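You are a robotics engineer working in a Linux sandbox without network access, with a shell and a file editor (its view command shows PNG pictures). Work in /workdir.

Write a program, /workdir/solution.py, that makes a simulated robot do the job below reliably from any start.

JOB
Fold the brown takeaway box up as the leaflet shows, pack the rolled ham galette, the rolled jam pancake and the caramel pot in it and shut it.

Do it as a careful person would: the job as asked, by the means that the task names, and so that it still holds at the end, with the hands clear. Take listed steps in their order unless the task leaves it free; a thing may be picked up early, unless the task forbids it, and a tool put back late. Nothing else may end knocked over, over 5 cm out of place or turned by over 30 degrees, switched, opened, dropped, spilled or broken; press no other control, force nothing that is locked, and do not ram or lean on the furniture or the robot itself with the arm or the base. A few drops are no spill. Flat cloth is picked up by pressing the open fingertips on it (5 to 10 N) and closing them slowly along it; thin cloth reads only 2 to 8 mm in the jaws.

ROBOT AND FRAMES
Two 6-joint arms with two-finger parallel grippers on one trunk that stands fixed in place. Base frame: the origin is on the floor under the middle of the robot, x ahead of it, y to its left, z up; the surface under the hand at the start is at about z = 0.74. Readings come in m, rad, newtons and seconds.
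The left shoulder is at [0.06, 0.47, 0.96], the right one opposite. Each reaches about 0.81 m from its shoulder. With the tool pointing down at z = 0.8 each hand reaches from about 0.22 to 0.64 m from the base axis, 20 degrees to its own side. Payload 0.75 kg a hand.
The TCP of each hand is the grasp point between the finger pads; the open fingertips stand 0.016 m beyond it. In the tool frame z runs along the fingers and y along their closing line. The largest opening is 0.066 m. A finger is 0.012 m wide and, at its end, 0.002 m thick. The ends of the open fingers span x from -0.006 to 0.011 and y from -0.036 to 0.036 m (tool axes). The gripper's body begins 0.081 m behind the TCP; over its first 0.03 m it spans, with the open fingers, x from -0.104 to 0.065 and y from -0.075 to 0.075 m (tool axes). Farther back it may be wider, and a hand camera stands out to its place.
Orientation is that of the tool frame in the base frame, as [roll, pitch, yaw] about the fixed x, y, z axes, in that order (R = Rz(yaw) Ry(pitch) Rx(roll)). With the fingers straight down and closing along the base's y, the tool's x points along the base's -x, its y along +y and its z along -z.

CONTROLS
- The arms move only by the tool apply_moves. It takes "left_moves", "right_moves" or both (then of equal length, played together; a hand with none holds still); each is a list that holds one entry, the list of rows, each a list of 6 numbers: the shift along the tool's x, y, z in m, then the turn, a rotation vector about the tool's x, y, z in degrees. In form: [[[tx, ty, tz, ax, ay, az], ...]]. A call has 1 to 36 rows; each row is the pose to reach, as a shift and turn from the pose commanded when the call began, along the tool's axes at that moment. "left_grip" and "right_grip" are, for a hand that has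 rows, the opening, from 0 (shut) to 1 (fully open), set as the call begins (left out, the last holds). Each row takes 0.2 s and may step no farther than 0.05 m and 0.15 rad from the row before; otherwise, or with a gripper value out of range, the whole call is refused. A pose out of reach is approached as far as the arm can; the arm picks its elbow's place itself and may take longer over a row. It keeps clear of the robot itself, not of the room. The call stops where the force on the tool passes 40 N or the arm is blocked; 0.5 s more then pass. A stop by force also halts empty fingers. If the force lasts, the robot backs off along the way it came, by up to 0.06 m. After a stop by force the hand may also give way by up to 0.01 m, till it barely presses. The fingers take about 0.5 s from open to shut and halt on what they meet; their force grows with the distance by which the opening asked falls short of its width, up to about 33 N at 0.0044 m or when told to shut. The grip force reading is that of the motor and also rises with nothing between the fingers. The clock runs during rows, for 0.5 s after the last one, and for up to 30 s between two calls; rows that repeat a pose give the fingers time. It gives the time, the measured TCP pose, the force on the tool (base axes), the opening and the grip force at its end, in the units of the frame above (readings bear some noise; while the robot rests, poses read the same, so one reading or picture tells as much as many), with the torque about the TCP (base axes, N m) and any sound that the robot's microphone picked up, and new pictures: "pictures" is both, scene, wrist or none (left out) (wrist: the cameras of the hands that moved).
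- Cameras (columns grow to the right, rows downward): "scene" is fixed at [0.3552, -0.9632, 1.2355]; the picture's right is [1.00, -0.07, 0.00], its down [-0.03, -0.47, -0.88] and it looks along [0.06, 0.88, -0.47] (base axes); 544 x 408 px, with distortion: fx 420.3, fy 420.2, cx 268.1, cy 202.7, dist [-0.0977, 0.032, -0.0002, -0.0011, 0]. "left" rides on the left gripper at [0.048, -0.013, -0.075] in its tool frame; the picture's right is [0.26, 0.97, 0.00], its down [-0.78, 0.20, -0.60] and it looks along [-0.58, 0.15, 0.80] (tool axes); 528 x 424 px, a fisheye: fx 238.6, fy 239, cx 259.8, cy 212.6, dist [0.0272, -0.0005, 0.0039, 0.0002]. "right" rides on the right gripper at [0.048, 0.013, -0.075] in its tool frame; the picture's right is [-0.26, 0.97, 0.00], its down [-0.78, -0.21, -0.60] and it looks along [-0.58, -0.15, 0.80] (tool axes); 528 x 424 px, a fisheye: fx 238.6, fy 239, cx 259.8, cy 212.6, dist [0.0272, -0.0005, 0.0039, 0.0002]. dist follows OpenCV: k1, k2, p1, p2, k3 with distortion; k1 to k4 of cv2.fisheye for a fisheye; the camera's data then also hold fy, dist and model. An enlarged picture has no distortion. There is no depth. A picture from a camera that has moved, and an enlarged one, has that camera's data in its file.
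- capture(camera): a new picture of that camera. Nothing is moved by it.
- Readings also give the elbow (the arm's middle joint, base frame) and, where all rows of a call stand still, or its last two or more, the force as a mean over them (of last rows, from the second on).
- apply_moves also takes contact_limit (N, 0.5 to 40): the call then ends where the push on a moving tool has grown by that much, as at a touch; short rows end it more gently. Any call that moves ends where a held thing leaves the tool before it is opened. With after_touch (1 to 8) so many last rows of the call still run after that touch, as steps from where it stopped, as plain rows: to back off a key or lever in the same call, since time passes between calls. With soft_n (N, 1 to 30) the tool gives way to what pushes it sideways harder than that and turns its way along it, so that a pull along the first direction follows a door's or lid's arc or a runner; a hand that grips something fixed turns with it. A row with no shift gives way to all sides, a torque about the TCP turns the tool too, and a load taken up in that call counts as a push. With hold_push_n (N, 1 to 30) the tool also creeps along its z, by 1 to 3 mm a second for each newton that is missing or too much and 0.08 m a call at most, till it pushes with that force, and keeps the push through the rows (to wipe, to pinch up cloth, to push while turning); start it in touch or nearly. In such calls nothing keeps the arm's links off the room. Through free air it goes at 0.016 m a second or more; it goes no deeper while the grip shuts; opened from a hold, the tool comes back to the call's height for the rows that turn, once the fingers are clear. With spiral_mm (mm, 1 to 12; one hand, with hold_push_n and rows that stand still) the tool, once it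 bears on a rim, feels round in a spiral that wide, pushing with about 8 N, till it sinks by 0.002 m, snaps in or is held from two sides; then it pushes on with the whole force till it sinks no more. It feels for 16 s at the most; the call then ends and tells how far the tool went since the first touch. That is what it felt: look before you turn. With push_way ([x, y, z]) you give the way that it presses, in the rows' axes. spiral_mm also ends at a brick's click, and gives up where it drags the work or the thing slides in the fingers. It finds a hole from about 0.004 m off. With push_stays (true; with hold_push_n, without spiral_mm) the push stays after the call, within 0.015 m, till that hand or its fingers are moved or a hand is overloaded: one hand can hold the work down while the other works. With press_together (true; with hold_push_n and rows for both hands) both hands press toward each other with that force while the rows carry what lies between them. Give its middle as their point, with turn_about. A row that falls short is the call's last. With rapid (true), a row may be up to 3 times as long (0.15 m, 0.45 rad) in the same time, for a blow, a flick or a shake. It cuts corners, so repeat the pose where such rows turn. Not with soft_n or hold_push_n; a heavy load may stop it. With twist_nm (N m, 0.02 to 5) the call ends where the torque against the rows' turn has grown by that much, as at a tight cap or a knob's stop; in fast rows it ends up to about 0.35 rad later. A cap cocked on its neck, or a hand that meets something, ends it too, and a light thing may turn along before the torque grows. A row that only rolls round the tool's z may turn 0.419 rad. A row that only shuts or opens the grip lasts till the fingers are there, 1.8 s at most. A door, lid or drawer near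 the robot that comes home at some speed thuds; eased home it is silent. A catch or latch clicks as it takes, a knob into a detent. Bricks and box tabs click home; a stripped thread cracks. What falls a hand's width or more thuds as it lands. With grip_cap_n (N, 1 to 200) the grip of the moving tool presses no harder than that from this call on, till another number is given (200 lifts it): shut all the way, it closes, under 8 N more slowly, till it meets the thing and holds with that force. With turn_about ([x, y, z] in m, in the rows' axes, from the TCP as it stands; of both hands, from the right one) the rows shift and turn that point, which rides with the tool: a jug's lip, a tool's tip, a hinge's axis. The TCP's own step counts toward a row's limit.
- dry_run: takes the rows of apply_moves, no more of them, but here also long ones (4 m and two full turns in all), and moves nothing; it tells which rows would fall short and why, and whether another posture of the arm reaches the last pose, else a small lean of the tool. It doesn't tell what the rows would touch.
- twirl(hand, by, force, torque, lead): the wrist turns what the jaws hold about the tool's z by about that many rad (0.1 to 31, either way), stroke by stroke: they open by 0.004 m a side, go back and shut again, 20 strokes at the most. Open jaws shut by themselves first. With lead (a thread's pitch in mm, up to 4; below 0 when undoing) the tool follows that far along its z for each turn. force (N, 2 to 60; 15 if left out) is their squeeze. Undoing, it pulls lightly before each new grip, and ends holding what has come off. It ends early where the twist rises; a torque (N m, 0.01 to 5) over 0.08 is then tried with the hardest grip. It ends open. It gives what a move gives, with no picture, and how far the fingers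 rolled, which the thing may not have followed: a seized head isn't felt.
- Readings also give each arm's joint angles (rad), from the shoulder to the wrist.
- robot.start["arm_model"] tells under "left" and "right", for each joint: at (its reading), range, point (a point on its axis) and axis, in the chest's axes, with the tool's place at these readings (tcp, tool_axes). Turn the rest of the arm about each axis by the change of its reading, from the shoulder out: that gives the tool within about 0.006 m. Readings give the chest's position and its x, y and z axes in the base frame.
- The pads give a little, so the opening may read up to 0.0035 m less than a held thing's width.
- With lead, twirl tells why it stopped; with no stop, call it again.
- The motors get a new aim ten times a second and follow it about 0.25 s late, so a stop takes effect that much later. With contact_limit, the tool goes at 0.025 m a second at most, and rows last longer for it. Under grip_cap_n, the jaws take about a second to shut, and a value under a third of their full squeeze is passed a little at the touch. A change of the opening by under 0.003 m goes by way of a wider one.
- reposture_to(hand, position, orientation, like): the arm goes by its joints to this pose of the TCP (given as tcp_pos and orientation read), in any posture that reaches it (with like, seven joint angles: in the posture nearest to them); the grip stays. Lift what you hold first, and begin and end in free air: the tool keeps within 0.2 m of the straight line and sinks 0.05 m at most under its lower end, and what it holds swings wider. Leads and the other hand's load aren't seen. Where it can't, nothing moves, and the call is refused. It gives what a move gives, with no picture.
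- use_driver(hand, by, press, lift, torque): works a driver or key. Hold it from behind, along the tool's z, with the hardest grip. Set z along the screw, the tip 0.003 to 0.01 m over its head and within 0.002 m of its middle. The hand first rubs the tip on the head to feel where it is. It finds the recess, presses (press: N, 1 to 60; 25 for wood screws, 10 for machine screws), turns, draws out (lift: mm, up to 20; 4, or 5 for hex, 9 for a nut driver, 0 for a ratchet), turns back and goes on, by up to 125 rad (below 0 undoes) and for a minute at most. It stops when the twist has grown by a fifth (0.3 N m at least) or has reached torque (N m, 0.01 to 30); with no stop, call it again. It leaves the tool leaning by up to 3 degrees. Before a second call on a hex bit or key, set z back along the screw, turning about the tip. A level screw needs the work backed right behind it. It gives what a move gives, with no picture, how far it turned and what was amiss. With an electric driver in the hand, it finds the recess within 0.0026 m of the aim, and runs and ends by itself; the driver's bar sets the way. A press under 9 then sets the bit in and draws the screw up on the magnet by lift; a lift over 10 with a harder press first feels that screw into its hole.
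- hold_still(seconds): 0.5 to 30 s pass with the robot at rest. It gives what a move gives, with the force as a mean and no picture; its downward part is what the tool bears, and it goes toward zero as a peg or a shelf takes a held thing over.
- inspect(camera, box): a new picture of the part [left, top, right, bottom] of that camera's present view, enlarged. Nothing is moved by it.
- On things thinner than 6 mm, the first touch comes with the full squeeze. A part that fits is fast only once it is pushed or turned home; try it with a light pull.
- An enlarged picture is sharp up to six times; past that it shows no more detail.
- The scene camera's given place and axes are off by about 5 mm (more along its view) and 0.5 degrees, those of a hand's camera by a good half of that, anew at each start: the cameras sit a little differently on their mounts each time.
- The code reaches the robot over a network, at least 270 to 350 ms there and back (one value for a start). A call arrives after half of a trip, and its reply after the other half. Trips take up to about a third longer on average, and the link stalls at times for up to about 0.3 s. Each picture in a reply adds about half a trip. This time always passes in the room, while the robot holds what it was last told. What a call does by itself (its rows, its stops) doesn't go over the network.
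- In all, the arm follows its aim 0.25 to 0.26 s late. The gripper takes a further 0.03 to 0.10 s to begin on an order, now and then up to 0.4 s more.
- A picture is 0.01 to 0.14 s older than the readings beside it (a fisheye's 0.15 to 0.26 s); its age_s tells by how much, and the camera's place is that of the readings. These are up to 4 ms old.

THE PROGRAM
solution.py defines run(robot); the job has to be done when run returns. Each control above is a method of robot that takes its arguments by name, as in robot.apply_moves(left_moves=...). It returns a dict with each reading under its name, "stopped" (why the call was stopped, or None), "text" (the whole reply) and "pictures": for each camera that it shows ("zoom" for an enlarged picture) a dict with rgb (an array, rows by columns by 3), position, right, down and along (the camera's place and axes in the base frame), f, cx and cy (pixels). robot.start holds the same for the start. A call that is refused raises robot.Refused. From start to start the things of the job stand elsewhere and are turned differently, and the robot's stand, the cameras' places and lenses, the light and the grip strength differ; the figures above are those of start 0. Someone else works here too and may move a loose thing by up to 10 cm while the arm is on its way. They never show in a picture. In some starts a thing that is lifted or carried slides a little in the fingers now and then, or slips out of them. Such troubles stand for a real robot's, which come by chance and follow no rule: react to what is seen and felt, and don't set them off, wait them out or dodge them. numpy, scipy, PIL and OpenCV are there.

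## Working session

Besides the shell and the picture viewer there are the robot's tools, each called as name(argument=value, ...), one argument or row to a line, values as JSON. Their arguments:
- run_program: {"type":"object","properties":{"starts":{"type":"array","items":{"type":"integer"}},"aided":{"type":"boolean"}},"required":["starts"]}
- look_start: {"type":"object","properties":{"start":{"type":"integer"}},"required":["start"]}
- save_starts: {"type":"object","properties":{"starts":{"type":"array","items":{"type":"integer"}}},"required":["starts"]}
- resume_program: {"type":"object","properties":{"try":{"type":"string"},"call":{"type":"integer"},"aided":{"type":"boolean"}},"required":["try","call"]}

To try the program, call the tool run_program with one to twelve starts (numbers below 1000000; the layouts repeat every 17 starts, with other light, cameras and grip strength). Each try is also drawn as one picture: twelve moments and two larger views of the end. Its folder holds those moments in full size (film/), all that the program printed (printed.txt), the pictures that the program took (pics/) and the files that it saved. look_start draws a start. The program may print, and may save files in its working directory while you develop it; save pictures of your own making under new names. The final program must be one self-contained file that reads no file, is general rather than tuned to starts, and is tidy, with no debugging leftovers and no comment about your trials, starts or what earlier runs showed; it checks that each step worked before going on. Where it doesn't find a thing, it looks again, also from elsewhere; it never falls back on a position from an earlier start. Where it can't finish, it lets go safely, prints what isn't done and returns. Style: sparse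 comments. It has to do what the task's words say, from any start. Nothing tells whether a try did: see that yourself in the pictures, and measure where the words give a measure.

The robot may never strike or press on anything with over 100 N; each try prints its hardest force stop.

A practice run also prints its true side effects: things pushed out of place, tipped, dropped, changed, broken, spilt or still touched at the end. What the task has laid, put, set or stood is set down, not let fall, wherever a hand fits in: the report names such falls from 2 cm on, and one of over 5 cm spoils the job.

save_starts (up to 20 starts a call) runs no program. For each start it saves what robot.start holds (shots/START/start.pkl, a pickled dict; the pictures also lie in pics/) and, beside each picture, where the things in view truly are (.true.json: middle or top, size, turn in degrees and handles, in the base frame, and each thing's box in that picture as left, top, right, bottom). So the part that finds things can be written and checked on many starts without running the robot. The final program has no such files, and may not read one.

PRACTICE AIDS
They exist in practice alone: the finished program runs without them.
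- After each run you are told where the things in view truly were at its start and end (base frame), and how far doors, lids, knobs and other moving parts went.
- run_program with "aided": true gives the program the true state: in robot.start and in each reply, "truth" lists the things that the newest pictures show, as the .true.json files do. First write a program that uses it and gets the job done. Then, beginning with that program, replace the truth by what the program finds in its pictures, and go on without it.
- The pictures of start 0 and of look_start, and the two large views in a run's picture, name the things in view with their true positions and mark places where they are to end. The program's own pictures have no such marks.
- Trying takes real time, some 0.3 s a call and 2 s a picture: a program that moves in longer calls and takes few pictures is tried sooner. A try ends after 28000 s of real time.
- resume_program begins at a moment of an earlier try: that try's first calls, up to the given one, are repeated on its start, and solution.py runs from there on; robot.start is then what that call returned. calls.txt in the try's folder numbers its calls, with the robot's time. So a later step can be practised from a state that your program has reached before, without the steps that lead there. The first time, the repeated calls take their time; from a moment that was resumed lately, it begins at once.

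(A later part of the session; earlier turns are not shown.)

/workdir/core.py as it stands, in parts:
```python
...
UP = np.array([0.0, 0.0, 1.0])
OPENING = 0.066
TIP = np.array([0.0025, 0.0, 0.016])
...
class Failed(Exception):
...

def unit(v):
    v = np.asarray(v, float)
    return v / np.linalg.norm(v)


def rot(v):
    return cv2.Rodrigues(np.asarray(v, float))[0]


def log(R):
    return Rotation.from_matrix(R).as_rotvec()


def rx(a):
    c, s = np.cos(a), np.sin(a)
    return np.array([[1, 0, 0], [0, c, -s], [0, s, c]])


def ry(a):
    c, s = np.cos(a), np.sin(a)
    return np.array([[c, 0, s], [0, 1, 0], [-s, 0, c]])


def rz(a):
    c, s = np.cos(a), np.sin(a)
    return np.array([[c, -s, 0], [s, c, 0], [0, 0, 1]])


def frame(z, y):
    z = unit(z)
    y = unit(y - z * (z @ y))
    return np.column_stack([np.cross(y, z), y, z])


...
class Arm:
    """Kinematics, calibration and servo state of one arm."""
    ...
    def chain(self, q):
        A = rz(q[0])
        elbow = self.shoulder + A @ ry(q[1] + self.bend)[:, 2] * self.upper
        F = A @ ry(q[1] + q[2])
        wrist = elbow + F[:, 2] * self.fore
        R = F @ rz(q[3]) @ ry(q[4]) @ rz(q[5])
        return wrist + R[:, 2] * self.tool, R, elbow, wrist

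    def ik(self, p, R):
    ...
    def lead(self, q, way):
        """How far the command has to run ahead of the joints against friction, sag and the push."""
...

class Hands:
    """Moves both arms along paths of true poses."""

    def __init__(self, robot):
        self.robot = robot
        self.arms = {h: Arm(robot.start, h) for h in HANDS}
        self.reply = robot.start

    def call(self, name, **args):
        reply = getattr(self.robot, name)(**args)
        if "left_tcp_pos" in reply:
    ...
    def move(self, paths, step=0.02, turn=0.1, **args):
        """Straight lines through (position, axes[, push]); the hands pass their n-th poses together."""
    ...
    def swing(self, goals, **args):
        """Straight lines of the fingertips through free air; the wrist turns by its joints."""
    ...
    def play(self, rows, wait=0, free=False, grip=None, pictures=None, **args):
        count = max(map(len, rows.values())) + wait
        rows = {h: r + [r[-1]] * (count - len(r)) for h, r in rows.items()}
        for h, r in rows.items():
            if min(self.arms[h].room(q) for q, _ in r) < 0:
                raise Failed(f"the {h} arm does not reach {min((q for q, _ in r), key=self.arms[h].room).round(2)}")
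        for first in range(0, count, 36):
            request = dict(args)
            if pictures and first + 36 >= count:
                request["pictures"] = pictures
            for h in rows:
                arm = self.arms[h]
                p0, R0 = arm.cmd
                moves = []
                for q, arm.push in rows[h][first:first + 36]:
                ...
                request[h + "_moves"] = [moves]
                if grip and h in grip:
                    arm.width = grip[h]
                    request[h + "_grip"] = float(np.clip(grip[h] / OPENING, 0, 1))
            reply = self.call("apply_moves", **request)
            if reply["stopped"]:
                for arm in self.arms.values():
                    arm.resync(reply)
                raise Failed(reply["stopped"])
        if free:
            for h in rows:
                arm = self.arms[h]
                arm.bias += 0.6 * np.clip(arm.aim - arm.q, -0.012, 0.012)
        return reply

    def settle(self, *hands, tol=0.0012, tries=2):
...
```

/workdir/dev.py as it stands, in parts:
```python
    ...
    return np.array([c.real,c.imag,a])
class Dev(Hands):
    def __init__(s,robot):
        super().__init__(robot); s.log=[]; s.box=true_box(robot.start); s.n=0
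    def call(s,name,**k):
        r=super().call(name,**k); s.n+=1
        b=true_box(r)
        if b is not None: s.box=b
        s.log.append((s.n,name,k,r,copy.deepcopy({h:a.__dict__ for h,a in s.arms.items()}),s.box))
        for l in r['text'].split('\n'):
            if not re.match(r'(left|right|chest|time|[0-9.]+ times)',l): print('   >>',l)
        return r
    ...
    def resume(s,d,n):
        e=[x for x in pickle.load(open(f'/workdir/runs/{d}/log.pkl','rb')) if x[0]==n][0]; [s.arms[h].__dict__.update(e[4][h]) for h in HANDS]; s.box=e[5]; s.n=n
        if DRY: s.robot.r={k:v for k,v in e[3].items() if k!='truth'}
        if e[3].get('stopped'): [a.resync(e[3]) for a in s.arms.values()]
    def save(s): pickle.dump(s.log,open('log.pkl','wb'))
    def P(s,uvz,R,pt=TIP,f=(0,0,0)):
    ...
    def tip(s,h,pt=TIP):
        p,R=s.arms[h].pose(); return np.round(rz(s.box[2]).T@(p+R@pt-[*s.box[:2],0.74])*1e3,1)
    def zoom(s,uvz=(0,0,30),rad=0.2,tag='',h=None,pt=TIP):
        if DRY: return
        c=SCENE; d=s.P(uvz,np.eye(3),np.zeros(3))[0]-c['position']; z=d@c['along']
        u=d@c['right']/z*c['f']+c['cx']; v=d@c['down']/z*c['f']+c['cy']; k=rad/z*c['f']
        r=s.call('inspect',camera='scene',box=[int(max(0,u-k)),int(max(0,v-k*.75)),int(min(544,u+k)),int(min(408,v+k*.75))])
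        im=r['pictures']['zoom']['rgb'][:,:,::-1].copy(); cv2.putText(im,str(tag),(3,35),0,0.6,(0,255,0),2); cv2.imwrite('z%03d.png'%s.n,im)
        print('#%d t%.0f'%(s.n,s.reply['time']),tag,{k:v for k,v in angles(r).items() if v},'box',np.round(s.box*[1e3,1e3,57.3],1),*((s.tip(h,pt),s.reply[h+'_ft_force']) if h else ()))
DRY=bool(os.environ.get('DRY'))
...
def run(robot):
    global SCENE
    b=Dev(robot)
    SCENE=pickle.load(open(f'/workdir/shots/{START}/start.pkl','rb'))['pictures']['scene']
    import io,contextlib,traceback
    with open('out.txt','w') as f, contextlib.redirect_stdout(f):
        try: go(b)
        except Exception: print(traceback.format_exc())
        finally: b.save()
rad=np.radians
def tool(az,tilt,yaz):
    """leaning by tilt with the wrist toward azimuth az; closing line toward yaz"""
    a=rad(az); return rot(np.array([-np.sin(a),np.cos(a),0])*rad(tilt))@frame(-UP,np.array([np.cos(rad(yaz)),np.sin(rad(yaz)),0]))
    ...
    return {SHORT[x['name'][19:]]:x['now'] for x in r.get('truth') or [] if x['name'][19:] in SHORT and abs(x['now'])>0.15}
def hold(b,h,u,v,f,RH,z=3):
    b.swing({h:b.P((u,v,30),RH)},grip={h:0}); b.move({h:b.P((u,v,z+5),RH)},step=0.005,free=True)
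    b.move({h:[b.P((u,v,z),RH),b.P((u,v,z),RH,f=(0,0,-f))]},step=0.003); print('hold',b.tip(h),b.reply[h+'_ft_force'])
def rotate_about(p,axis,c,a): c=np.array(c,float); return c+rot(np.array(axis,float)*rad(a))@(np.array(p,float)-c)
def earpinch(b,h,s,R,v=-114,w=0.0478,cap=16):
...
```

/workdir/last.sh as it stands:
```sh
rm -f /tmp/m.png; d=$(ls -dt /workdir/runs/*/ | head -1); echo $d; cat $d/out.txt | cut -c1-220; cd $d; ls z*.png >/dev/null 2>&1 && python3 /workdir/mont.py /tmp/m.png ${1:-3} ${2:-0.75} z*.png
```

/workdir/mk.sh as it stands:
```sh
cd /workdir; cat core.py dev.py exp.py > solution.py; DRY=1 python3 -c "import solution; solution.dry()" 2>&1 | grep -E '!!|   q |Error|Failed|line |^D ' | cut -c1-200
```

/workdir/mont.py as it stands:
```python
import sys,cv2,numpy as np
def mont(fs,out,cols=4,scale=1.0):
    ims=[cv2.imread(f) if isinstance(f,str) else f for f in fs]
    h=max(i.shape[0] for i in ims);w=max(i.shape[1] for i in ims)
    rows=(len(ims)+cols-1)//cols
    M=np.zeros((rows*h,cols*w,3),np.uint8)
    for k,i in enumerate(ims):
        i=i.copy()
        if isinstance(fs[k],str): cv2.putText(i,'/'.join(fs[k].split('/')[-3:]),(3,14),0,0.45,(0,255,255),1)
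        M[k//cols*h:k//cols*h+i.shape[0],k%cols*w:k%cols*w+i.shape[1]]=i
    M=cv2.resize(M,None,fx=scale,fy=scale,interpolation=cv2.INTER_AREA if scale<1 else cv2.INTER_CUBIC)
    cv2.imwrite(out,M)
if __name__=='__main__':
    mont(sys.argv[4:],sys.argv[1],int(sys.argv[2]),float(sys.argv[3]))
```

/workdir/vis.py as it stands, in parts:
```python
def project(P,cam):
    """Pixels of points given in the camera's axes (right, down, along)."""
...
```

View /tmp/m.png

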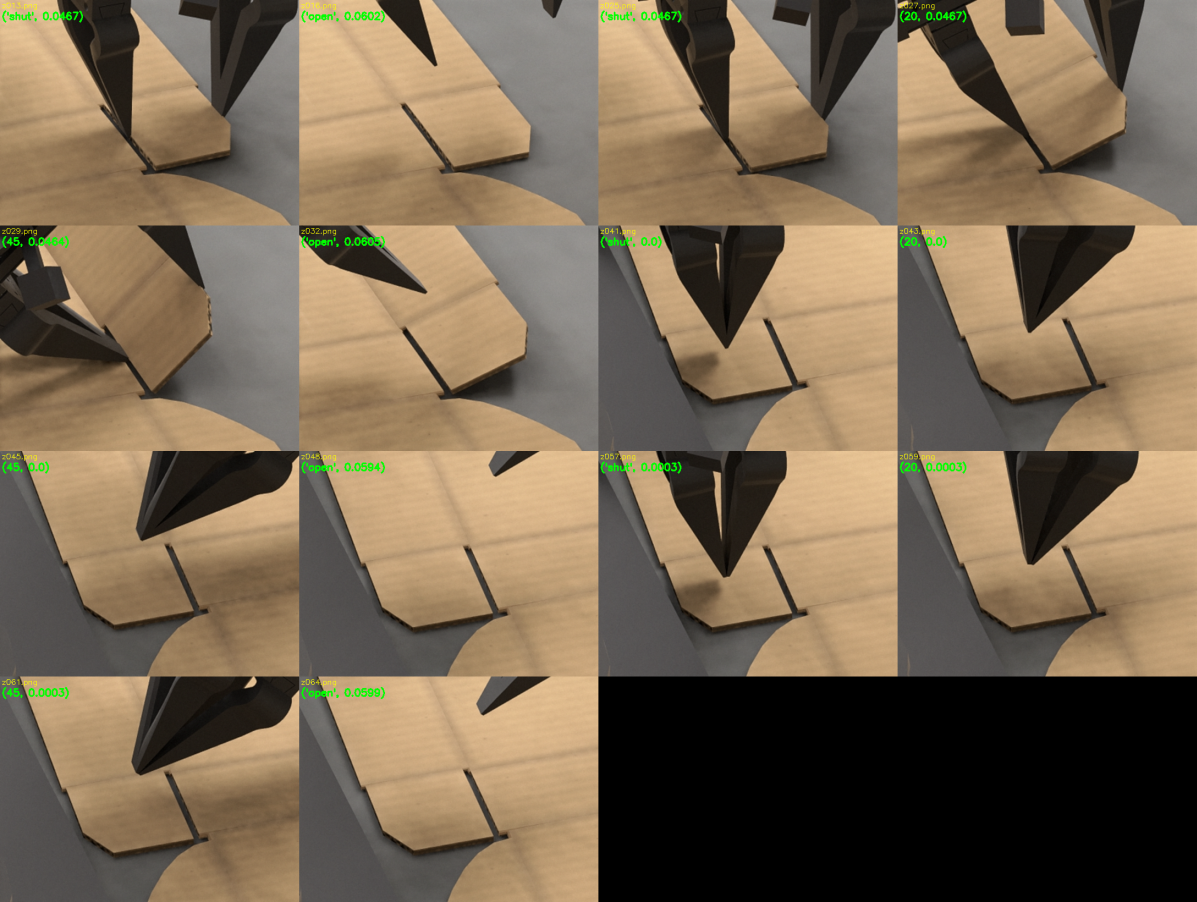

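```bash
cd /workdir
cat > t5.py <<'E'
import pickle,sys,numpy as np
from core import *
np.set_printoptions(precision=1,suppress=True,linewidth=200)
st=pickle.load(open('shots/12/start.pkl','rb')); h='right'; A=Arm(st,h)
for n,name,k,r,arms,box in pickle.load(open('runs/028_start12/log.pkl','rb')):
    if name!='apply_moves' or not(n<13 or 31<n<41): continue
    a=arms[h]; qc=A.ik(*a['cmd'])
    print(n,'q',a['q'][:3].round(2).tolist(),'cmd-q',(qc-a['q'])*1e3,'aim-q',(a['aim']-a['q'])[:3]*1e3,'way',a['way'][:3],'bias',a['bias'][:3]*1e3,r[h+'_ft_force'])
E
python3 t5.py
```

```text
7 q [0.53, 0.75, 1.37] cmd-q [-0.4  4.5 -2.6 -8.1 -3.5 -3. ] aim-q [0.7 1.1 0.8] way [ 1.  1. -1.] bias [-3.1 -1.6  1.3] [-10.4, -7.4, 1.8]
8 q [0.53, 0.79, 1.38] cmd-q [-0.2  6.1  8.7 -9.1 -5.1 -1.2] aim-q [ 0.6  2.2 -4.5] way [0.9 1.  1. ] bias [-2.7 -1.   1.7] [0.8, 0.4, 4.0]
9 q [0.53, 0.8, 1.38] cmd-q [ 0.4 17.6  2.5 -9.4 -3.7  1.5] aim-q [  0.9   6.5 -10.6] way [0.9 1.  1. ] bias [-2.3  0.3 -1. ] [-0.8, -1.0, 10.1]
10 q [0.53, 0.79, 1.38] cmd-q [  1.2  17.7   3.2 -10.8  -2.6   6.1] aim-q [ 1.7  6.6 -9.9] way [0.9 1.  1. ] bias [-2.3  0.3 -1. ] [-4.2, -3.4, 9.7]
11 q [0.54, 0.78, 1.41] cmd-q [  3.1 -10.1  12.9 -17.  -12.7  11.1] aim-q [ 3.4  7.6 -2.3] way [ 1. -1.  1.] bias [-2.3  0.3 -1. ] [10.2, 5.3, 2.2]
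12 q [0.54, 0.78, 1.42] cmd-q [  2.5 -10.9  12.4 -15.2  -8.9  10.2] aim-q [ 2.8  6.8 -2.8] way [ 1. -1.  1.] bias [-2.3  0.3 -1. ] [9.4, 4.9, -0.8]
33 q [1.02, 0.32, 2.22] cmd-q [  6.2 -15.9  11.4   5.5   1.7  -2.3] aim-q [ 2.6 -1.6  1.9] way [ 1. -1.  1.] bias [ 1.6 -1.6  2.5] [4.2, 7.8, -6.7]
34 q [1.02, 0.36, 2.22] cmd-q [  7.8  16.8  12.5  -5.8 -18.2  12.4] aim-q [ 2.7 10.4  1.7] way [1. 1. 1.] bias [ 3.1 -2.5  3.6] [1.7, 2.3, 3.3]
35 q [1.02, 0.36, 2.22] cmd-q [  9.6  23.   12.3  -1.9 -23.9  16.6] aim-q [ 2.9 10.4  0.5] way [1. 1. 1.] bias [4.7 3.7 4.6] [0.8, 1.7, 3.9]
36 q [1.02, 0.36, 2.22] cmd-q [ 10.8  28.9  12.1   3.4 -30.1  21.3] aim-q [ 2.4 10.  -0.1] way [1. 1. 1.] bias [6.5 9.9 4.9] [1.1, 0.9, 4.5]
37 q [1.02, 0.36, 2.22] cmd-q [ 11.7  60.3  13.3  -3.5 -57.6  27.8] aim-q [ 1.8 31.5 -0.4] way [1. 1. 1.] bias [ 7.9 15.9  4.8] [1.5, 1.2, 3.4]
38 q [1.02, 0.36, 2.22] cmd-q [ 11.8  59.4  14.1  -4.3 -56.7  23.6] aim-q [ 1.9 30.6  0.3] way [1. 1. 1.] bias [ 7.9 15.9  4.8] [0.8, 1.6, 5.2]
39 q [1.0, 0.37, 2.21] cmd-q [  4.4  59.8   1.   14.7 -52.   -0.7] aim-q [-1.4 28.4  1.9] way [-1.  1. -1.] bias [ 7.9 15.9  4.8] [-4.3, -5.5, 3.3]
40 q [0.99, 0.37, 2.2] cmd-q [  8.6  57.9   4.6   0.1 -53.8  15.6] aim-q [ 2.7 26.4  5.4] way [-1.  1. -1.] bias [ 7.9 15.9  4.8] [-0.7, -1.3, 2.7]
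```

```bash
cd /workdir && python3 -c "
import pickle
for n,name,k,r,arms,box in pickle.load(open('runs/028_start12/log.pkl','rb')):
    if n==37: print(r['text'], list(r))
"; python3 - <<'E'
import pickle,json,numpy as np
for i in range(17):
    s=pickle.load(open(f'/workdir/shots/{i}/start.pkl','rb'))
    T={}
    for c in('scene','left','right'):
        for t in json.load(open(f'/workdir/shots/{i}/pics/000_{c}.true.json'))['things']: T[t['name']]=t
    f=lambda n:(T[n]['centre'][0],T[n]['centre'][1],int(T[n]['yaw'])) if n in T else None
    print(i,np.round(s['arm_model']['left']['point'][1]+np.array(s['chest position']),3).tolist(),f('brown takeaway box'),'ham',f('rolled ham galette'),'jam',f('rolled jam pancake'),'pot',f('caramel pot')[:2],'leaf',f('box leaflet'))
print([ (n,T[n].get('centre'),T[n].get('size')) for n in T if not n.startswith('brown')])
E
```

```text
time: 66.2
left_tcp_pos: [0.3851, -0.0331, 0.7957]
left_orientation: [-3.018, 0.586, 2.229]
left_ft_force: [1.4, -0.5, 0.1]
left_ft_torque: [0.15, 0.04, -0.05]
left_gripper_width: 0.0
left_finger_force: 24.4
left_joint angles: [0.965, 0.745, 0.0, 1.466, 0.274, 0.353, -0.215]
left_elbow: [0.2011, 0.2671, 1.1399]
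right_tcp_pos: [0.2374, -0.2024, 0.7669]
right_orientation: [-3.098, -0.024, -1.545]
right_ft_force: [1.5, 1.2, 3.4]
right_ft_torque: [-0.18, 0.14, -0.06]
right_gripper_width: 0.0575
right_finger_force: 0.0
right_joint angles: [1.016, 0.356, 0.0, 2.224, -0.094, 0.56, -0.501]
right_elbow: [0.145, -0.334, 1.2199]
right hand out of reach, approached as far as the arm can: row 1 (row 1: the arm would meet the robot's body; short by 0.003 m and 0.0 rad)
right joints allow a turn about the tool's z of: [0.0, 0.0]
chest position: [-0.0, -0.0001, 0.9599]
chest axes: [[1.0, 0.0, 0.0], [0.0, 1.0, 0.0], [0.0, 0.0, 1.0]] ['stopped', 'text', 'time', 'left_tcp_pos', 'left_orientation', 'left_ft_force', 'left_ft_torque', 'left_gripper_width', 'left_finger_force', 'left_joint angles', 'left_elbow', 'right_tcp_pos', 'right_orientation', 'right_ft_force', 'right_ft_torque', 'right_gripper_width', 'right_finger_force', 'right_joint angles', 'right_elbow', 'right hand out of reach, approached as far as the arm can', "right joints allow a turn about the tool's z of", 'chest position', 'chest axes', 'truth', 'pictures']
0 [0.06, 0.47, 0.96] (0.346, -0.168, 171) ham (0.456, 0.086, -9) jam (0.381, 0.211, 70) pot (0.271, 0.222) leaf None
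1 [0.06, 0.47, 0.96] (0.379, -0.057, -148) ham (0.552, 0.289, 124) jam (0.321, 0.334, 142) pot (0.342, 0.217) leaf None
2 [0.06, 0.47, 0.96] (0.387, -0.111, 173) ham (0.627, 0.096, -46) jam (0.46, 0.162, 18) pot (0.311, 0.138) leaf None
3 [0.06, 0.47, 0.96] (0.35, -0.248, 138) ham (0.489, 0.06, 113) jam (0.266, 0.092, -5) pot (0.335, 0.002) leaf None
4 [0.06, 0.47, 0.96] (0.443, -0.17, -175) ham (0.573, 0.129, -94) jam (0.423, 0.247, 57) pot (0.321, 0.147) leaf None
5 [0.06, 0.47, 0.96] (0.444, -0.089, -168) ham (0.623, 0.238, 26) jam (0.466, 0.3, -100) pot (0.355, 0.241) leaf None
6 [0.06, 0.47, 0.96] (0.387, -0.067, -161) ham (0.697, 0.179, -130) jam (0.376, 0.236, -68) pot (0.525, 0.143) leaf None
7 [0.06, 0.47, 0.96] (0.375, -0.181, 164) ham (0.536, 0.095, -24) jam (0.369, 0.114, 86) pot (0.341, 0.234) leaf None
8 [0.06, 0.47, 0.96] (0.369, -0.197, -162) ham (0.509, 0.205, 160) jam (0.381, 0.094, 74) pot (0.289, 0.093) leaf None
9 [0.06, 0.47, 0.96] (0.339, -0.051, 178) ham (0.557, 0.062, 164) jam (0.38, 0.192, -14) pot (0.304, 0.337) leaf None
10 [0.06, 0.47, 0.96] (0.398, -0.173, -157) ham (0.543, 0.2, 7) jam (0.383, 0.099, 67) pot (0.288, 0.238) leaf None
11 [0.06, 0.47, 0.96] (0.433, -0.241, -167) ham (0.552, 0.102, 109) jam (0.366, 0.132, -30) pot (0.419, 0.031) leaf None
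12 [0.06, 0.47, 0.96] (0.4, -0.122, 179) ham (0.539, 0.119, 26) jam (0.425, 0.163, -98) pot (0.336, 0.225) leaf None
13 [0.06, 0.47, 0.96] (0.373, -0.208, 153) ham (0.498, 0.215, -104) jam (0.41, 0.116, 101) pot (0.257, 0.077) leaf (0.709, -0.145, -86)
14 [0.06, 0.47, 0.96] (0.296, -0.055, 151) ham (0.538, 0.074, 13) jam (0.407, 0.245, 66) pot (0.242, 0.202) leaf None
15 [0.06, 0.47, 0.96] (0.35, -0.109, 148) ham (0.511, 0.106, 90) jam (0.283, 0.174, 41) pot (0.327, 0.317) leaf None
16 [0.06, 0.47, 0.96] (0.474, -0.213, 179) ham (0.562, 0.045, -20) jam (0.371, 0.192, 151) pot (0.316, 0.042) leaf None
[('rolled ham galette', [0.562, 0.045, 0.752], [0.128, 0.043, 0.024]), ('rolled jam pancake', [0.371, 0.192, 0.752], [0.128, 0.043, 0.024]), ('caramel pot', [0.316, 0.042, 0.749], [0.05, 0.05, 0.018])]
```

```bash
cd /workdir && cat vis.py | head -50; cat > t6.py <<'E'
import pickle,numpy as np,cv2
from vis import *
tiles=[]
for i in range(17):
    s=pickle.load(open(f'shots/{i}/start.pkl','rb')); c=s['pictures']['scene']
    xs=np.arange(0.1,0.8,0.0033); ys=np.arange(0.5,-0.6,-0.0033)
    X,Y=np.meshgrid(xs,ys); P=np.stack([X,Y,0*X+0.74],-1).reshape(-1,3)
    R=np.array([c['right'],c['down'],c['along']]); uv=project((P-c['position'])@R.T,c).reshape(*X.shape,2).astype(np.float32)
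    im=cv2.remap(c['rgb'][:,:,::-1].copy(),uv[...,0],uv[...,1],1)
    for x in(0.2,0.5,0.6): cv2.line(im,(int((x-0.1)/0.0033),0),(int((x-0.1)/0.0033),400),(0,255,0),1)
    for y in(0.3,0,-0.3): cv2.line(im,(0,int((0.5-y)/0.0033)),(20,int((0.5-y)/0.0033)),(0,255,255),1)
    cv2.putText(im,str(i),(170,20),0,0.6,(0,0,255),2); tiles.append(im)
tiles.append(tiles[0]*0)
cv2.imwrite('/tmp/m.png',np.vstack([np.hstack(tiles[i:i+6]) for i in(0,6,12)]))
E
python3 t6.py
```

```text
def project(P,cam):
    """Pixels of points given in the camera's axes (right, down, along)."""
    x,y,z=P[...,0],P[...,1],P[...,2]
    k=cam.get('dist')
    if cam.get('model')=='fisheye':
        r=np.hypot(x,y)+1e-12; t=np.arctan2(r,z); t2=t*t
        g=t*(1+t2*(k[0]+t2*(k[1]+t2*(k[2]+t2*k[3]))))/r
        a,b,ok=x*g,y*g,t<1.04
    else:
        zz=np.maximum(z,1e-3); a,b=x/zz,y/zz; r2=a*a+b*b; ok=z>0.01
        if k is not None:
            g=1+r2*(k[0]+r2*(k[1]+r2*k[4])); ok=ok&(r2<1.2)
            a,b=a*g+2*k[2]*a*b+k[3]*(r2+2*a*a),b*g+k[2]*(r2+2*b*b)+2*k[3]*a*b
    u=a*cam['f']+cam['cx']; v=b*cam.get('fy',cam['f'])+cam['cy']
    H,W=cam['rgb'].shape[:2]
    return np.stack([u,v],-1),ok&(u>1)&(v>1)&(u<W-2)&(v<H-2)
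def cam_pose(cam):
    U,_,V=np.linalg.svd(np.column_stack([cam['right'],cam['down'],cam['along']]))
    return np.array(cam['position'],float),U@V
def sample(img,uv):
    flat=uv.reshape(-1,2).astype(np.float32); n=len(flat)
    pad=np.zeros((-(-n//1024)*1024,2),np.float32); pad[:n]=flat
    out=cv2.remap(img,pad.reshape(-1,1024,2),None,cv2.INTER_LINEAR,borderMode=cv2.BORDER_REPLICATE)
    return out.reshape(len(pad),*img.shape[2:])[:n].reshape(uv.shape[:-1]+img.shape[2:])Traceback (most recent call last):
  File "/workdir/t6.py", line 8, in <module>
    R=np.array([c['right'],c['down'],c['along']]); uv=project((P-c['position'])@R.T,c).reshape(*X.shape,2).astype(np.float32)
                                                      ~~~~~~~^^^^^^^^^^^^^^^^^^^^^^^^^
  File "/workdir/vis.py", line 10, in project
    zz=np.maximum(z,1e-3); a,b=x/zz,y/zz; r2=a*a+b*b; ok=z>0.01
       ^^
NameError: name 'np' is not defined
```

View /tmp/m.png

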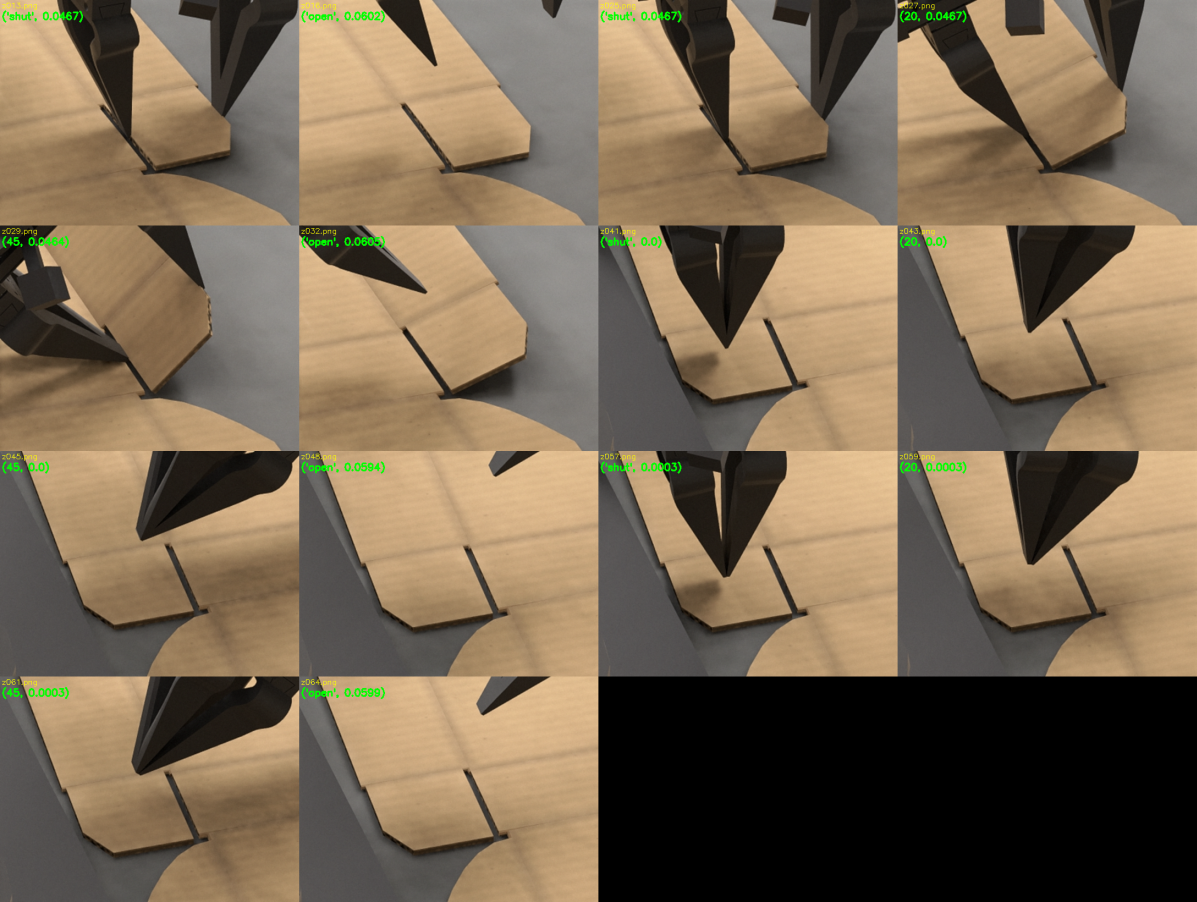

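```bash
cd /workdir && sed -i 's/^from vis import \*/exec(open("vis.py").read())/; s/@R.T,c).reshape/@R.T,c)[0].reshape/' t6.py && rm /tmp/m.png && python3 t6.py
```

```text
(no output)
```

View /tmp/m.png

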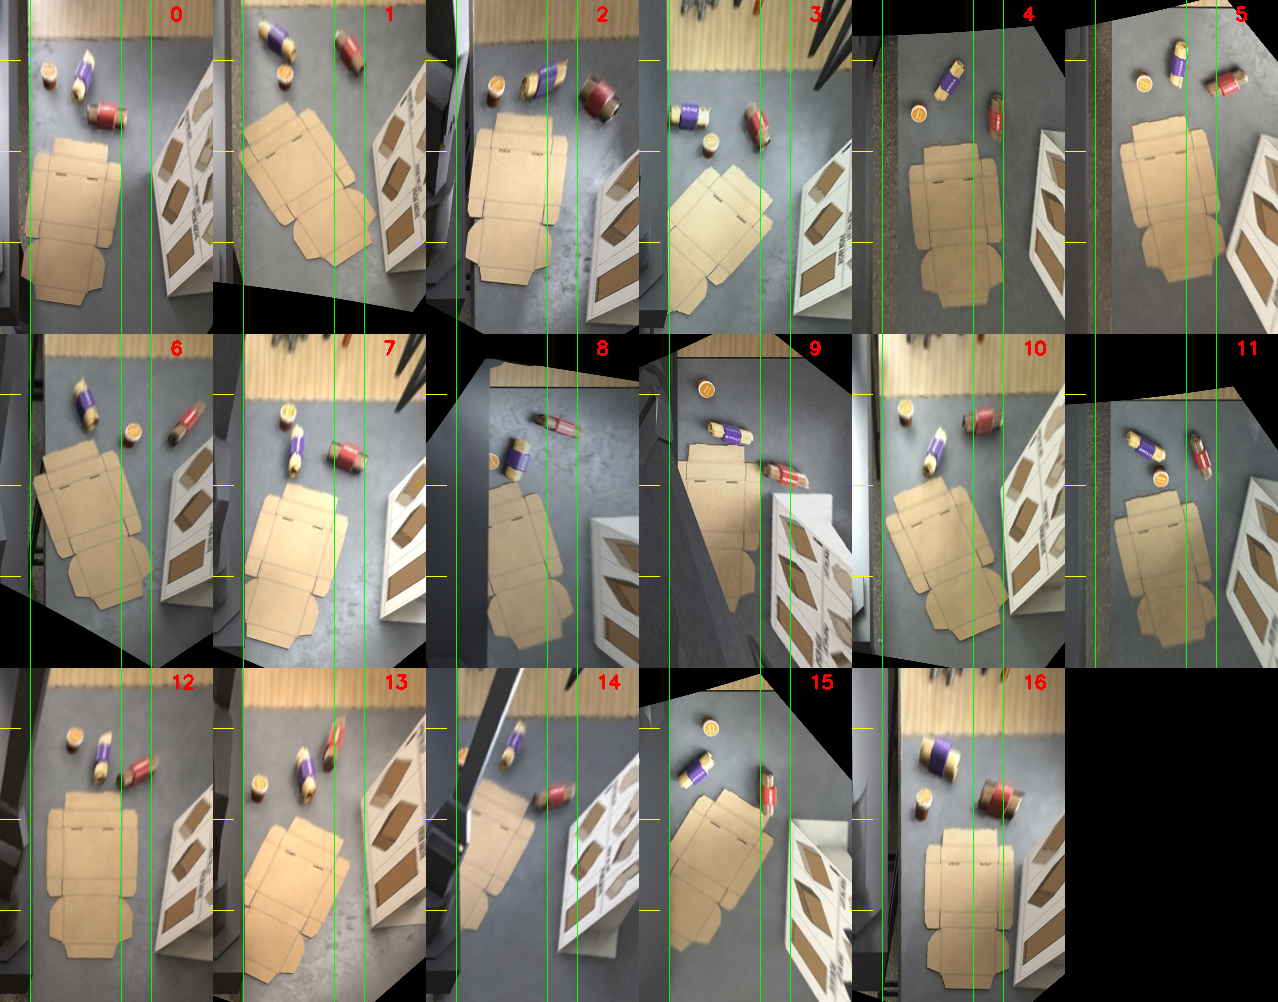

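```bash
cd /workdir
python3 - <<'E'
s=open('core.py').read()
s=s.replace('''def unit(v):''','''class Stopped(Failed):
    pass


def unit(v):''').replace('raise Failed(reply["stopped"])','raise Stopped(reply["stopped"])')
open('core.py','w').write(s)
s=open('dev.py').read()
s=s.replace('class Dev(Hands)','class Dev(Folder)')
s=s.replace("if not re.match(r'(left|right|chest|time|[0-9.]+ times)',l):","if 'out of reach' in l or not re.match(r'(left|right|chest|time|[0-9.]+ times)',l):")
s=s.replace('''    def save(s)''','''    def mark(s,tag,h=None,pt=TIP,at=(0,0,30),rad=0.19):
        s.zoom(at,rad,tag=(tag,s.reply[h+'_gripper_width']) if h else tag,h=h,pt=pt)
    def locate(s,tag='locate'): s.mark(tag)
    def save(s)''')
s=s[:s.index('def rotate_about')]
s=s.replace("def hold(b,","def hold_old(b,").replace("def tool(az","def tool_old(az")
open('dev.py','w').write(s)
E
sed -i 's/cat core.py dev.py/cat core.py steps.py dev.py/' mk.sh
cat > steps.py <<'E'


U, V = np.eye(3)[:2]
rad = np.radians


def tool(jaws, lean_u=0.0, lean_v=0.0):
    """Fingers down and closing along the bearing `jaws`; the wrist leans toward +u and +v (degrees)."""
    upright = frame(-UP, rz(rad(jaws))[:, 0])
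    a, b = ry(rad(lean_u)), rx(-rad(lean_v))
    return (a @ b if abs(upright[0, 1]) > 0.7 else b @ a) @ upright


def finger(R, toward, width=OPENING):
    """The fingertip that lies on the given side, in the tool frame."""
    return TIP + [0, np.sign(R[:, 1] @ toward) * width / 2, 0]


def turned(point, axis, centre, degrees):
    return np.add(centre, rot(axis * rad(degrees)) @ np.subtract(point, centre))


def along_chain(start, way, lengths, angles):
    """End point and outward normal of panels that hinge one on the other."""
    p, total = np.array(start, float), 0.0
    for length, angle in zip(lengths, angles):
        total += rad(angle)
        p = p + length * (way * np.cos(total) + UP * np.sin(total))
    return p, way * np.sin(total) - UP * np.cos(total)


class Folder(Hands):
    def at(self, uvz, R, point=TIP, push=(0, 0, 0)):
        """The tool pose that puts a point of the tool at a place of the box frame (mm)."""
        B = rz(self.box[2])
        return np.array([*self.box[:2], 0.74]) + B @ uvz / 1000 - B @ R @ point, B @ R, B @ np.array(push, float)

    def rise(self, hand, height, **args):
        arm = self.arms[hand]
        p, R = arm.pose(arm.aim)
        self.move({hand: (p + UP * max(0.74 + height / 1000 - arm.tip(arm.aim)[2], 0), R)}, **args)

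    def press_floor(self, hand, u, v, R, force=13):
        self.swing({hand: self.at((u, v, 75), R)}, grip={hand: 0})
        self.move({hand: [self.at((u, v, z), R) for z in (20, 10, 5)] + [self.at((u, v, 3), R, push=-force * UP)]})

    def pinch_ear(self, s):
        """Takes a flat back ear by its two long edges; the inner fingertip drops into the slit beside it."""
        h, R = "right", tool(180)
        u, v = s * 120.7, -104
        lean = tool(180, 1.5 * s)
        self.swing({h: self.at((u, v, 25), lean)}, grip={h: 0.058}, grip_cap_n=200)
        self.move({h: self.at((u, v, 8), lean)}, step=0.005, free=True)
        self.settle(h)
        self.move({h: [self.at((u, v, 3), lean), self.at((u, v, 1), lean, push=-3 * UP)]}, step=0.002)
        self.move({h: self.at((u, v, 1), lean, push=-3 * UP)}, grip={h: 0.0475}, wait=2)
        down = self.at((u, v, -1.5), R, push=-5 * UP)
        self.move({h: [self.at((u, v, 1), R, push=-3 * UP), down]}, step=0.001)
        self.move({h: down}, grip={h: 0}, grip_cap_n=16, wait=2)
        print("pinch", self.tip(h), self.reply[h + "_gripper_width"], self.reply[h + "_ft_force"])

    def drag(self, hand, goal, lift=0.004):
        arm = self.arms[hand]
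        p, R = arm.pose()
        here = np.array([*self.box[:2], 0])
        path = []
        for t in np.linspace(0, 1, 6):
            x, y, turn = (np.array(goal) - self.box) * t
            path.append((here + [x, y, lift] + rz(turn) @ (p - here), rz(turn) @ R))
        self.box = np.array(goal, float)
        self.move({hand: path + [(path[-1][0] - lift * UP, path[-1][1])]}, step=0.012, turn=0.06)

    def start_side(self, s):
        """Turns the pinched ear about its inner edge, which leaves the side wall off the table."""
        h = "right"
        inner = finger(tool(180), -s * U, 0.047)
        pose = lambda a: self.at((s * 97.2, -104, -1 + 3 * np.sin(rad(a))), tool(180, -s * a), inner, -4 * UP)
        self.move({h: [pose(a) for a in np.linspace(6, 48, 8)]}, turn=0.11)
        self.move({h: [pose(a) for a in (40, 32, 25)]}, turn=0.14)
        self.move({h: pose(25)[:2]}, grip={h: 0.06}, grip_cap_n=200, wait=1)
        self.rise(h, 70)

    def fold_side(self, s):
        h, v = "right", -30

        def pose(a, force=1.0):
            R = tool(180, -s * np.interp(a, [20, 60, 140], [3, 8, 0]), -25)
            edge, _ = along_chain((s * 94, v, 1.5), s * U, [53], [a])
            face, out = along_chain((s * 94, v, 1.5), s * U, [44], [a])
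            p = edge - 9 * UP if a < 90 else face
            return self.at(p + 1.5 * out, R, finger(R, s * U), -out * force * (1 + a / 30))

        p, R, _ = pose(20)
        aside = p + rz(self.box[2]) @ U * s * 0.01
        self.swing({h: (aside + 0.05 * UP, R)}, grip={h: OPENING})
        self.move({h: [(aside, R)] + [pose(a) for a in np.linspace(20, 168, 16)]}, step=0.01, wait=1)
        self.mark("over", h, finger(tool(180), s * U))
        self.move({h: [pose(a, 0) for a in np.linspace(160, 70, 7)]})
        self.rise(h, 75)

    def take_side(self, hand, s, v, R):
        """Holds a side wall between the fingers, with a fingertip on the floor of the box."""
        self.swing({hand: self.at((s * 94, v, 75), R)}, grip={hand: 0.03})
        self.move({hand: self.at((s * 94, v, 12), R)}, step=0.012, free=True)
        self.move({hand: self.at((s * 94, v, 11), R)}, grip={hand: 0}, wait=3)
        self.move({hand: [self.at((s * 94, v, 6), R), self.at((s * 94, v, 4), R, push=-6 * UP)]}, step=0.003)

    def fold_ear(self, hand, s, e, R):
        """One fingertip carries the ear round; then the jaws squeeze it against its side wall."""
        peg = finger(R, -s * U)
        hinge = np.array([s * 94, e * 80.7, 40])

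        def place(a, r=42):
            way = e * V * np.cos(rad(a)) - s * U * np.sin(rad(a))
            out = s * U * np.cos(rad(a)) + e * V * np.sin(rad(a))
            return hinge + r * way + out * np.interp(a, [0, 60, 120, 180], [9, 9, 5, 1.5])

        self.swing({hand: self.at(place(-15) + 35 * UP, R, peg)}, grip={hand: OPENING})
        self.move({hand: [self.at(place(a), R, peg) for a in np.linspace(-15, 140, 12)]}, step=0.01)
        self.mark("round", hand, peg)
        shut = self.at((s * (94 - 6), e * (80.7 - 41), 40), R)
        self.move({hand: shut}, grip={hand: 0.012}, step=0.004, wait=2)
        self.mark("squeezed", hand)
        self.move({hand: self.at(place(110), R, peg)}, grip={hand: OPENING}, step=0.007)
        self.move({hand: self.at(place(80), R, peg)})
        self.rise(hand, 75)
E
cat > exp.py <<'E'
START=12
def go(b):
    b.resume('009_start12',6); h='right'
    if not DRY:
        p0,R0=b.arms[h].cmd
        for z in(0.756,0.77,0.785):
            R=tool(180); rows=[[*map(float,R0.T@(np.array([x,-0.2,z])-p0)),*map(float,np.degrees(log(R0.T@R)))] for x in np.arange(0.30,0.22,-0.005)]
            print(z,b.robot.dry_run(right_moves=[rows])['text'][:330]); b.n+=1
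    b.rise('left',80)
    b.pinch_ear(1); b.drag(h,(0.395,-0.115,0)); b.locate(); b.start_side(1); b.locate()
    b.pinch_ear(-1); b.start_side(-1); b.locate()
    b.press_floor('left',0,40,tool(20,-15,40))
    for s in(-1,1): b.fold_side(s); b.locate()
    b.rise('left',80)
    b.swing({'left':b.at((0,120,80),tool(0,0,40))})
    b.take_side(h,-1,-25,tool(180,0,-25)); b.locate()
    for s in(1,-1): b.fold_ear('left',s,1,tool(0,0,40)); b.locate()
E
sh mk.sh
```

```text
  !! 32 fold_side:self.move({h: [(aside, R)] + [pose(a) for a in np. {'arms': 14}
  !! 33 fold_side:self.move({h: [pose(a, 0) for a in np.linspace(160 {'arms': 14}
  !! 47 fold_ear:self.move({hand: shut}, grip={hand: 0.012}, step=0 {'lroom': 14}
  !! 52 fold_ear:self.move({hand: [self.at(place(a), R, peg) for a  {'lplat': 9}
```

resume_program(
  try="009_start12",
  call=6,
  aided=true,
)

```text
start 12: the program ran to its end; ended at 38 s after 14 calls; force stops 0; side effects: none; picture: runs/029_start12/film.png
truly, at the start (base frame, m): brown takeaway box middle [0.4, -0.122, 0.741], turned 179.0 degrees; rolled ham galette middle [0.539, 0.119, 0.752], turned 26.0 degrees; brown takeaway box inside top [0.4, -0.124, 0.743], turned 179.0 degrees; rolled jam pancake middle [0.425, 0.163, 0.752], turned -98.0 degrees; caramel pot middle [0.336, 0.225, 0.749], turned 149.0 degrees; brown takeaway box inner wall middle [0.402, 0.048, 0.741], turned to -0.0 degrees (shut 90.0, open 0.0); brown takeaway box wall top middle [0.402, 0.019, 0.741], turned to -0.0 degrees (shut 90.0, open 0.0); brown takeaway box front wall middle [0.401, -0.011, 0.741], turned to -0.0 degrees (shut 90.0, open 0.0); brown takeaway box right front ear middle [0.281, -0.01, 0.741], turned to -0.0 degrees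 (shut 90.0, open 0.0); brown takeaway box right side middle [0.279, -0.12, 0.741], turned to 0.0 degrees (shut 90.0, open 0.0); brown takeaway box left front ear middle [0.522, -0.014, 0.741], turned to -0.0 degrees (shut 90.0, open 0.0); brown takeaway box right back ear middle [0.278, -0.23, 0.741], turned to 0.0 degrees (shut 90.0, open 0.0); brown takeaway box back wall middle [0.398, -0.233, 0.741], turned to -0.0 degrees (shut 90.0, open 0.0); brown takeaway box right lid wing middle [0.287, -0.34, 0.741], turned to 0.0 degrees (shut 90.0, open 0.0); brown takeaway box left side middle [0.52, -0.124, 0.741], turned to 0.0 degrees (shut 90.0, open 0.0); brown takeaway box lid middle [0.397, -0.338, 0.741], turned to 0.0 degrees (shut 90.0, open 0.0)
truly, at the end (base frame, m): brown takeaway box middle [0.398, -0.116, 0.742], turned 180.0 degrees; rolled ham galette middle [0.54, 0.119, 0.752], turned 26.0 degrees; brown takeaway box inside top [0.398, -0.118, 0.744], turned 180.0 degrees; rolled jam pancake middle [0.425, 0.163, 0.752], turned -98.0 degrees; caramel pot middle [0.336, 0.225, 0.749], turned 149.0 degrees; brown takeaway box left back ear middle [0.516, -0.227, 0.754], turned to 2.8 degrees (shut 90.0, open 0.0); brown takeaway box back wall middle [0.397, -0.227, 0.742], turned to -2.2 degrees (shut 90.0, open 0.0); brown takeaway box left side middle [0.517, -0.117, 0.751], turned to 20.2 degrees (shut 90.0, open 0.0); brown takeaway box front wall middle [0.399, -0.005, 0.742], turned to 0.7 degrees (shut 90.0, open 0.0); brown takeaway box left lid wing middle [0.507, -0.336, 0.742], turned to 0.1 degrees (shut 90.0, open 0.0); brown takeaway box wall top middle [0.399, 0.025, 0.742], turned to 0.0 degrees (shut 90.0, open 0.0); brown takeaway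 box right front ear middle [0.278, -0.005, 0.742], turned to 0.7 degrees (shut 90.0, open 0.0); brown takeaway box inner wall middle [0.399, 0.054, 0.742], turned to 0.0 degrees (shut 90.0, open 0.0); brown takeaway box lid middle [0.397, -0.332, 0.741], turned to 1.7 degrees (shut 90.0, open 0.0); brown takeaway box right side middle [0.277, -0.115, 0.742], turned to 0.2 degrees (shut 90.0, open 0.0); brown takeaway box left front ear middle [0.518, -0.007, 0.75], turned to 0.1 degrees (shut 90.0, open 0.0)
truly, parts that move: brown takeaway box inner wall turns from 90 (shut) to 0 (open) degrees: -0 at the start, -0 to -0 on the way, 0 at the end; brown takeaway box wall top turns from 90 (shut) to 0 (open) degrees: -0 at the start, -0 to -0 on the way, 0 at the end; brown takeaway box front wall turns from 90 (shut) to 0 (open) degrees: -0 at the start, -0 to 0.7 on the way, 0.7 at the end; brown takeaway box right front ear turns from 90 (shut) to 0 (open) degrees: -0 at the start, -0 to 0.7 on the way, 0.7 at the end; brown takeaway box right side turns from 90 (shut) to 0 (open) degrees: 0 at the start, 0 to 0.2 on the way, 0.2 at the end; brown takeaway box left front ear turns from 90 (shut) to 0 (open) degrees: -0 at the start, -0 to 0.1 on the way, 0.1 at the end; brown takeaway box right back ear turns from 90 (shut) to 0 (open) degrees: 0 at the start, 0 to 0 on the way, 0 at the end; brown takeaway box back wall turns from 90 (shut) to 0 (open) degrees: -0 at the start, -2.7 to -0 on the way, -2.2 at the end
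```

```bash
cd /workdir && sh last.sh 4 0.55 | grep -v '!!'
```

```text
/workdir/runs/029_start12/
0.756 right hand would fall short: row 12, 13, 14, 15, 16 (row 12: the arm would meet the robot's body; short by 0.006 m and 0.0 rad; no clear posture reaches the last pose from here; it does with the tool turned by [-0.
0.77 every row is in reach
0.785 every row is in reach
pinch [ 122.7 -105.3   -0.3] 0.0467 [2.8, 0.9, 16.7]
#18 t34 locate {} box [ 396. -116.    0.]
Traceback (most recent call last):
  File "solution.py", line 469, in run
    try: go(b)
         ~~^^^
  File "solution.py", line 497, in go
    b.pinch_ear(1); b.drag(h,(0.395,-0.115,0)); b.locate(); b.start_side(1); b.locate()
                                                            ~~~~~~~~~~~~^^^
  File "solution.py", line 338, in start_side
    self.move({h: [pose(a) for a in (40, 32, 25)]}, turn=0.14)
    ~~~~~~~~~^^^^^^^^^^^^^^^^^^^^^^^^^^^^^^^^^^^^^^^^^^^^^^^^^
  File "solution.py", line 201, in move
    return self.play(rows, **args)
           ~~~~~~~~~^^^^^^^^^^^^^^
  File "solution.py", line 430, in play
    return super().play(rows,**k)
           ~~~~~~~~~~~~^^^^^^^^^^
  File "solution.py", line 240, in play
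    reply = self.call("apply_moves", **request)
  File "solution.py", line 403, in call
    r=super().call(name,**k); s.n+=1
  File "solution.py", line 180, in call
    reply = getattr(self.robot, name)(**args)
Refused: row 3 steps farther than a row can; nothing moved
```

View /tmp/m.png

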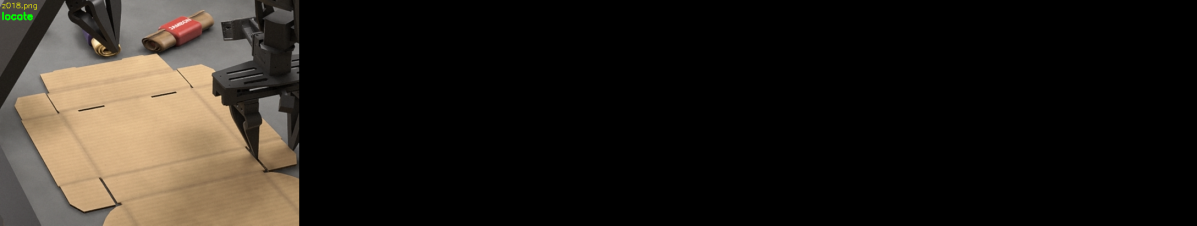

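```bash
cd /workdir && python3 - <<'E'
s=open('core.py').read()
a=s.index("        for first in range(0, count, 36):"); c=s.index("            reply = self.call(\"apply_moves\"")
s=s[:a]+'''        begin = {h: self.arms[h].cmd for h in rows}
        orders = {h: [] for h in rows}
        for i in range(count):
            legs = {}
            for h in rows:
                p0, R0 = self.arms[h].cmd
                p, R = self.arms[h].order(*rows[h][i])
                legs[h] = p0, R0, p - p0, log(R0.T @ R)
            n = 1 + int(max((np.linalg.norm(leg[2:], axis=1) / [0.048, 0.145]).max() for leg in legs.values()))
            for h, (p0, R0, d, w) in legs.items():
                orders[h] += [(p0 + d * t, R0 @ rot(w * t)) for t in np.arange(1, n + 1) / n]
        count = len(orders[h])
        for first in range(0, count, 36):
            request = dict(args)
            if pictures and first + 36 >= count:
                request["pictures"] = pictures
            for h in rows:
                p0, R0 = orders[h][first - 1] if first else begin[h]
                request[h + "_moves"] = [[np.append(R0.T @ (p - p0), np.degrees(log(R0.T @ R))).tolist()
                                          for p, R in orders[h][first:first + 36]]]
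                if grip and h in grip:
                    self.arms[h].width = grip[h]
                    request[h + "_grip"] = float(np.clip(grip[h] / OPENING, 0, 1))
'''+s[c:]
s=s.replace('''

class Hands:''','''
    def order(self, q, push):
        self.way = np.clip(self.way + (q - self.aim) / 0.0015, -1, 1)
        self.aim, self.push = q, push
        self.cmd = self.chain(q + self.lead(q, self.way))[:2]
        return self.cmd


class Hands:''',1)
open('core.py','w').write(s)
s=open('exp.py').read()
a=s.index("    if not DRY:"); c=s.index("    b.rise('left',80)")
open('exp.py','w').write(s[:a]+s[c:])
s=open('dev.py').read()
s=s.replace("except Exception: print(traceback.format_exc())","except Exception as e: print('EXC',repr(e),[f.name+':'+f.line[:60] for f in traceback.extract_tb(e.__traceback__) if f.name not in('run','move','play','call','_answer')])")
open('dev.py','w').write(s)
E
cat > mont.py <<'E'
import sys,cv2,numpy as np
out,cols,sc=sys.argv[1],int(sys.argv[2]),float(sys.argv[3]); ims=[]
for f in sys.argv[4:]:
    im=cv2.imread(f); im=cv2.resize(im,None,fx=sc,fy=sc,interpolation=cv2.INTER_AREA); cv2.putText(im,f.split('/')[-1][:-4],(2,9),0,0.33,(0,255,255),1); ims.append(im)
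cols=min(cols,len(ims)); H=max(i.shape[0] for i in ims); W=max(i.shape[1] for i in ims); M=np.zeros((H*-(-len(ims)//cols),W*cols,3),np.uint8)
for k,i in enumerate(ims): M[k//cols*H:k//cols*H+i.shape[0],k%cols*W:k%cols*W+i.shape[1]]=i
cv2.imwrite(out,M)
E
sh mk.sh
```

```text
  !! 32 fold_side:self.move({h: [(aside, R)] + [pose(a) for a in np. {'arms': 14}
  !! 33 fold_side:self.move({h: [pose(a, 0) for a in np.linspace(160 {'arms': 14}
  !! 47 fold_ear:self.move({hand: shut}, grip={hand: 0.012}, step=0 {'lroom': 14}
  !! 52 fold_ear:self.move({hand: [self.at(place(a), R, peg) for a  {'lplat': 9}
```

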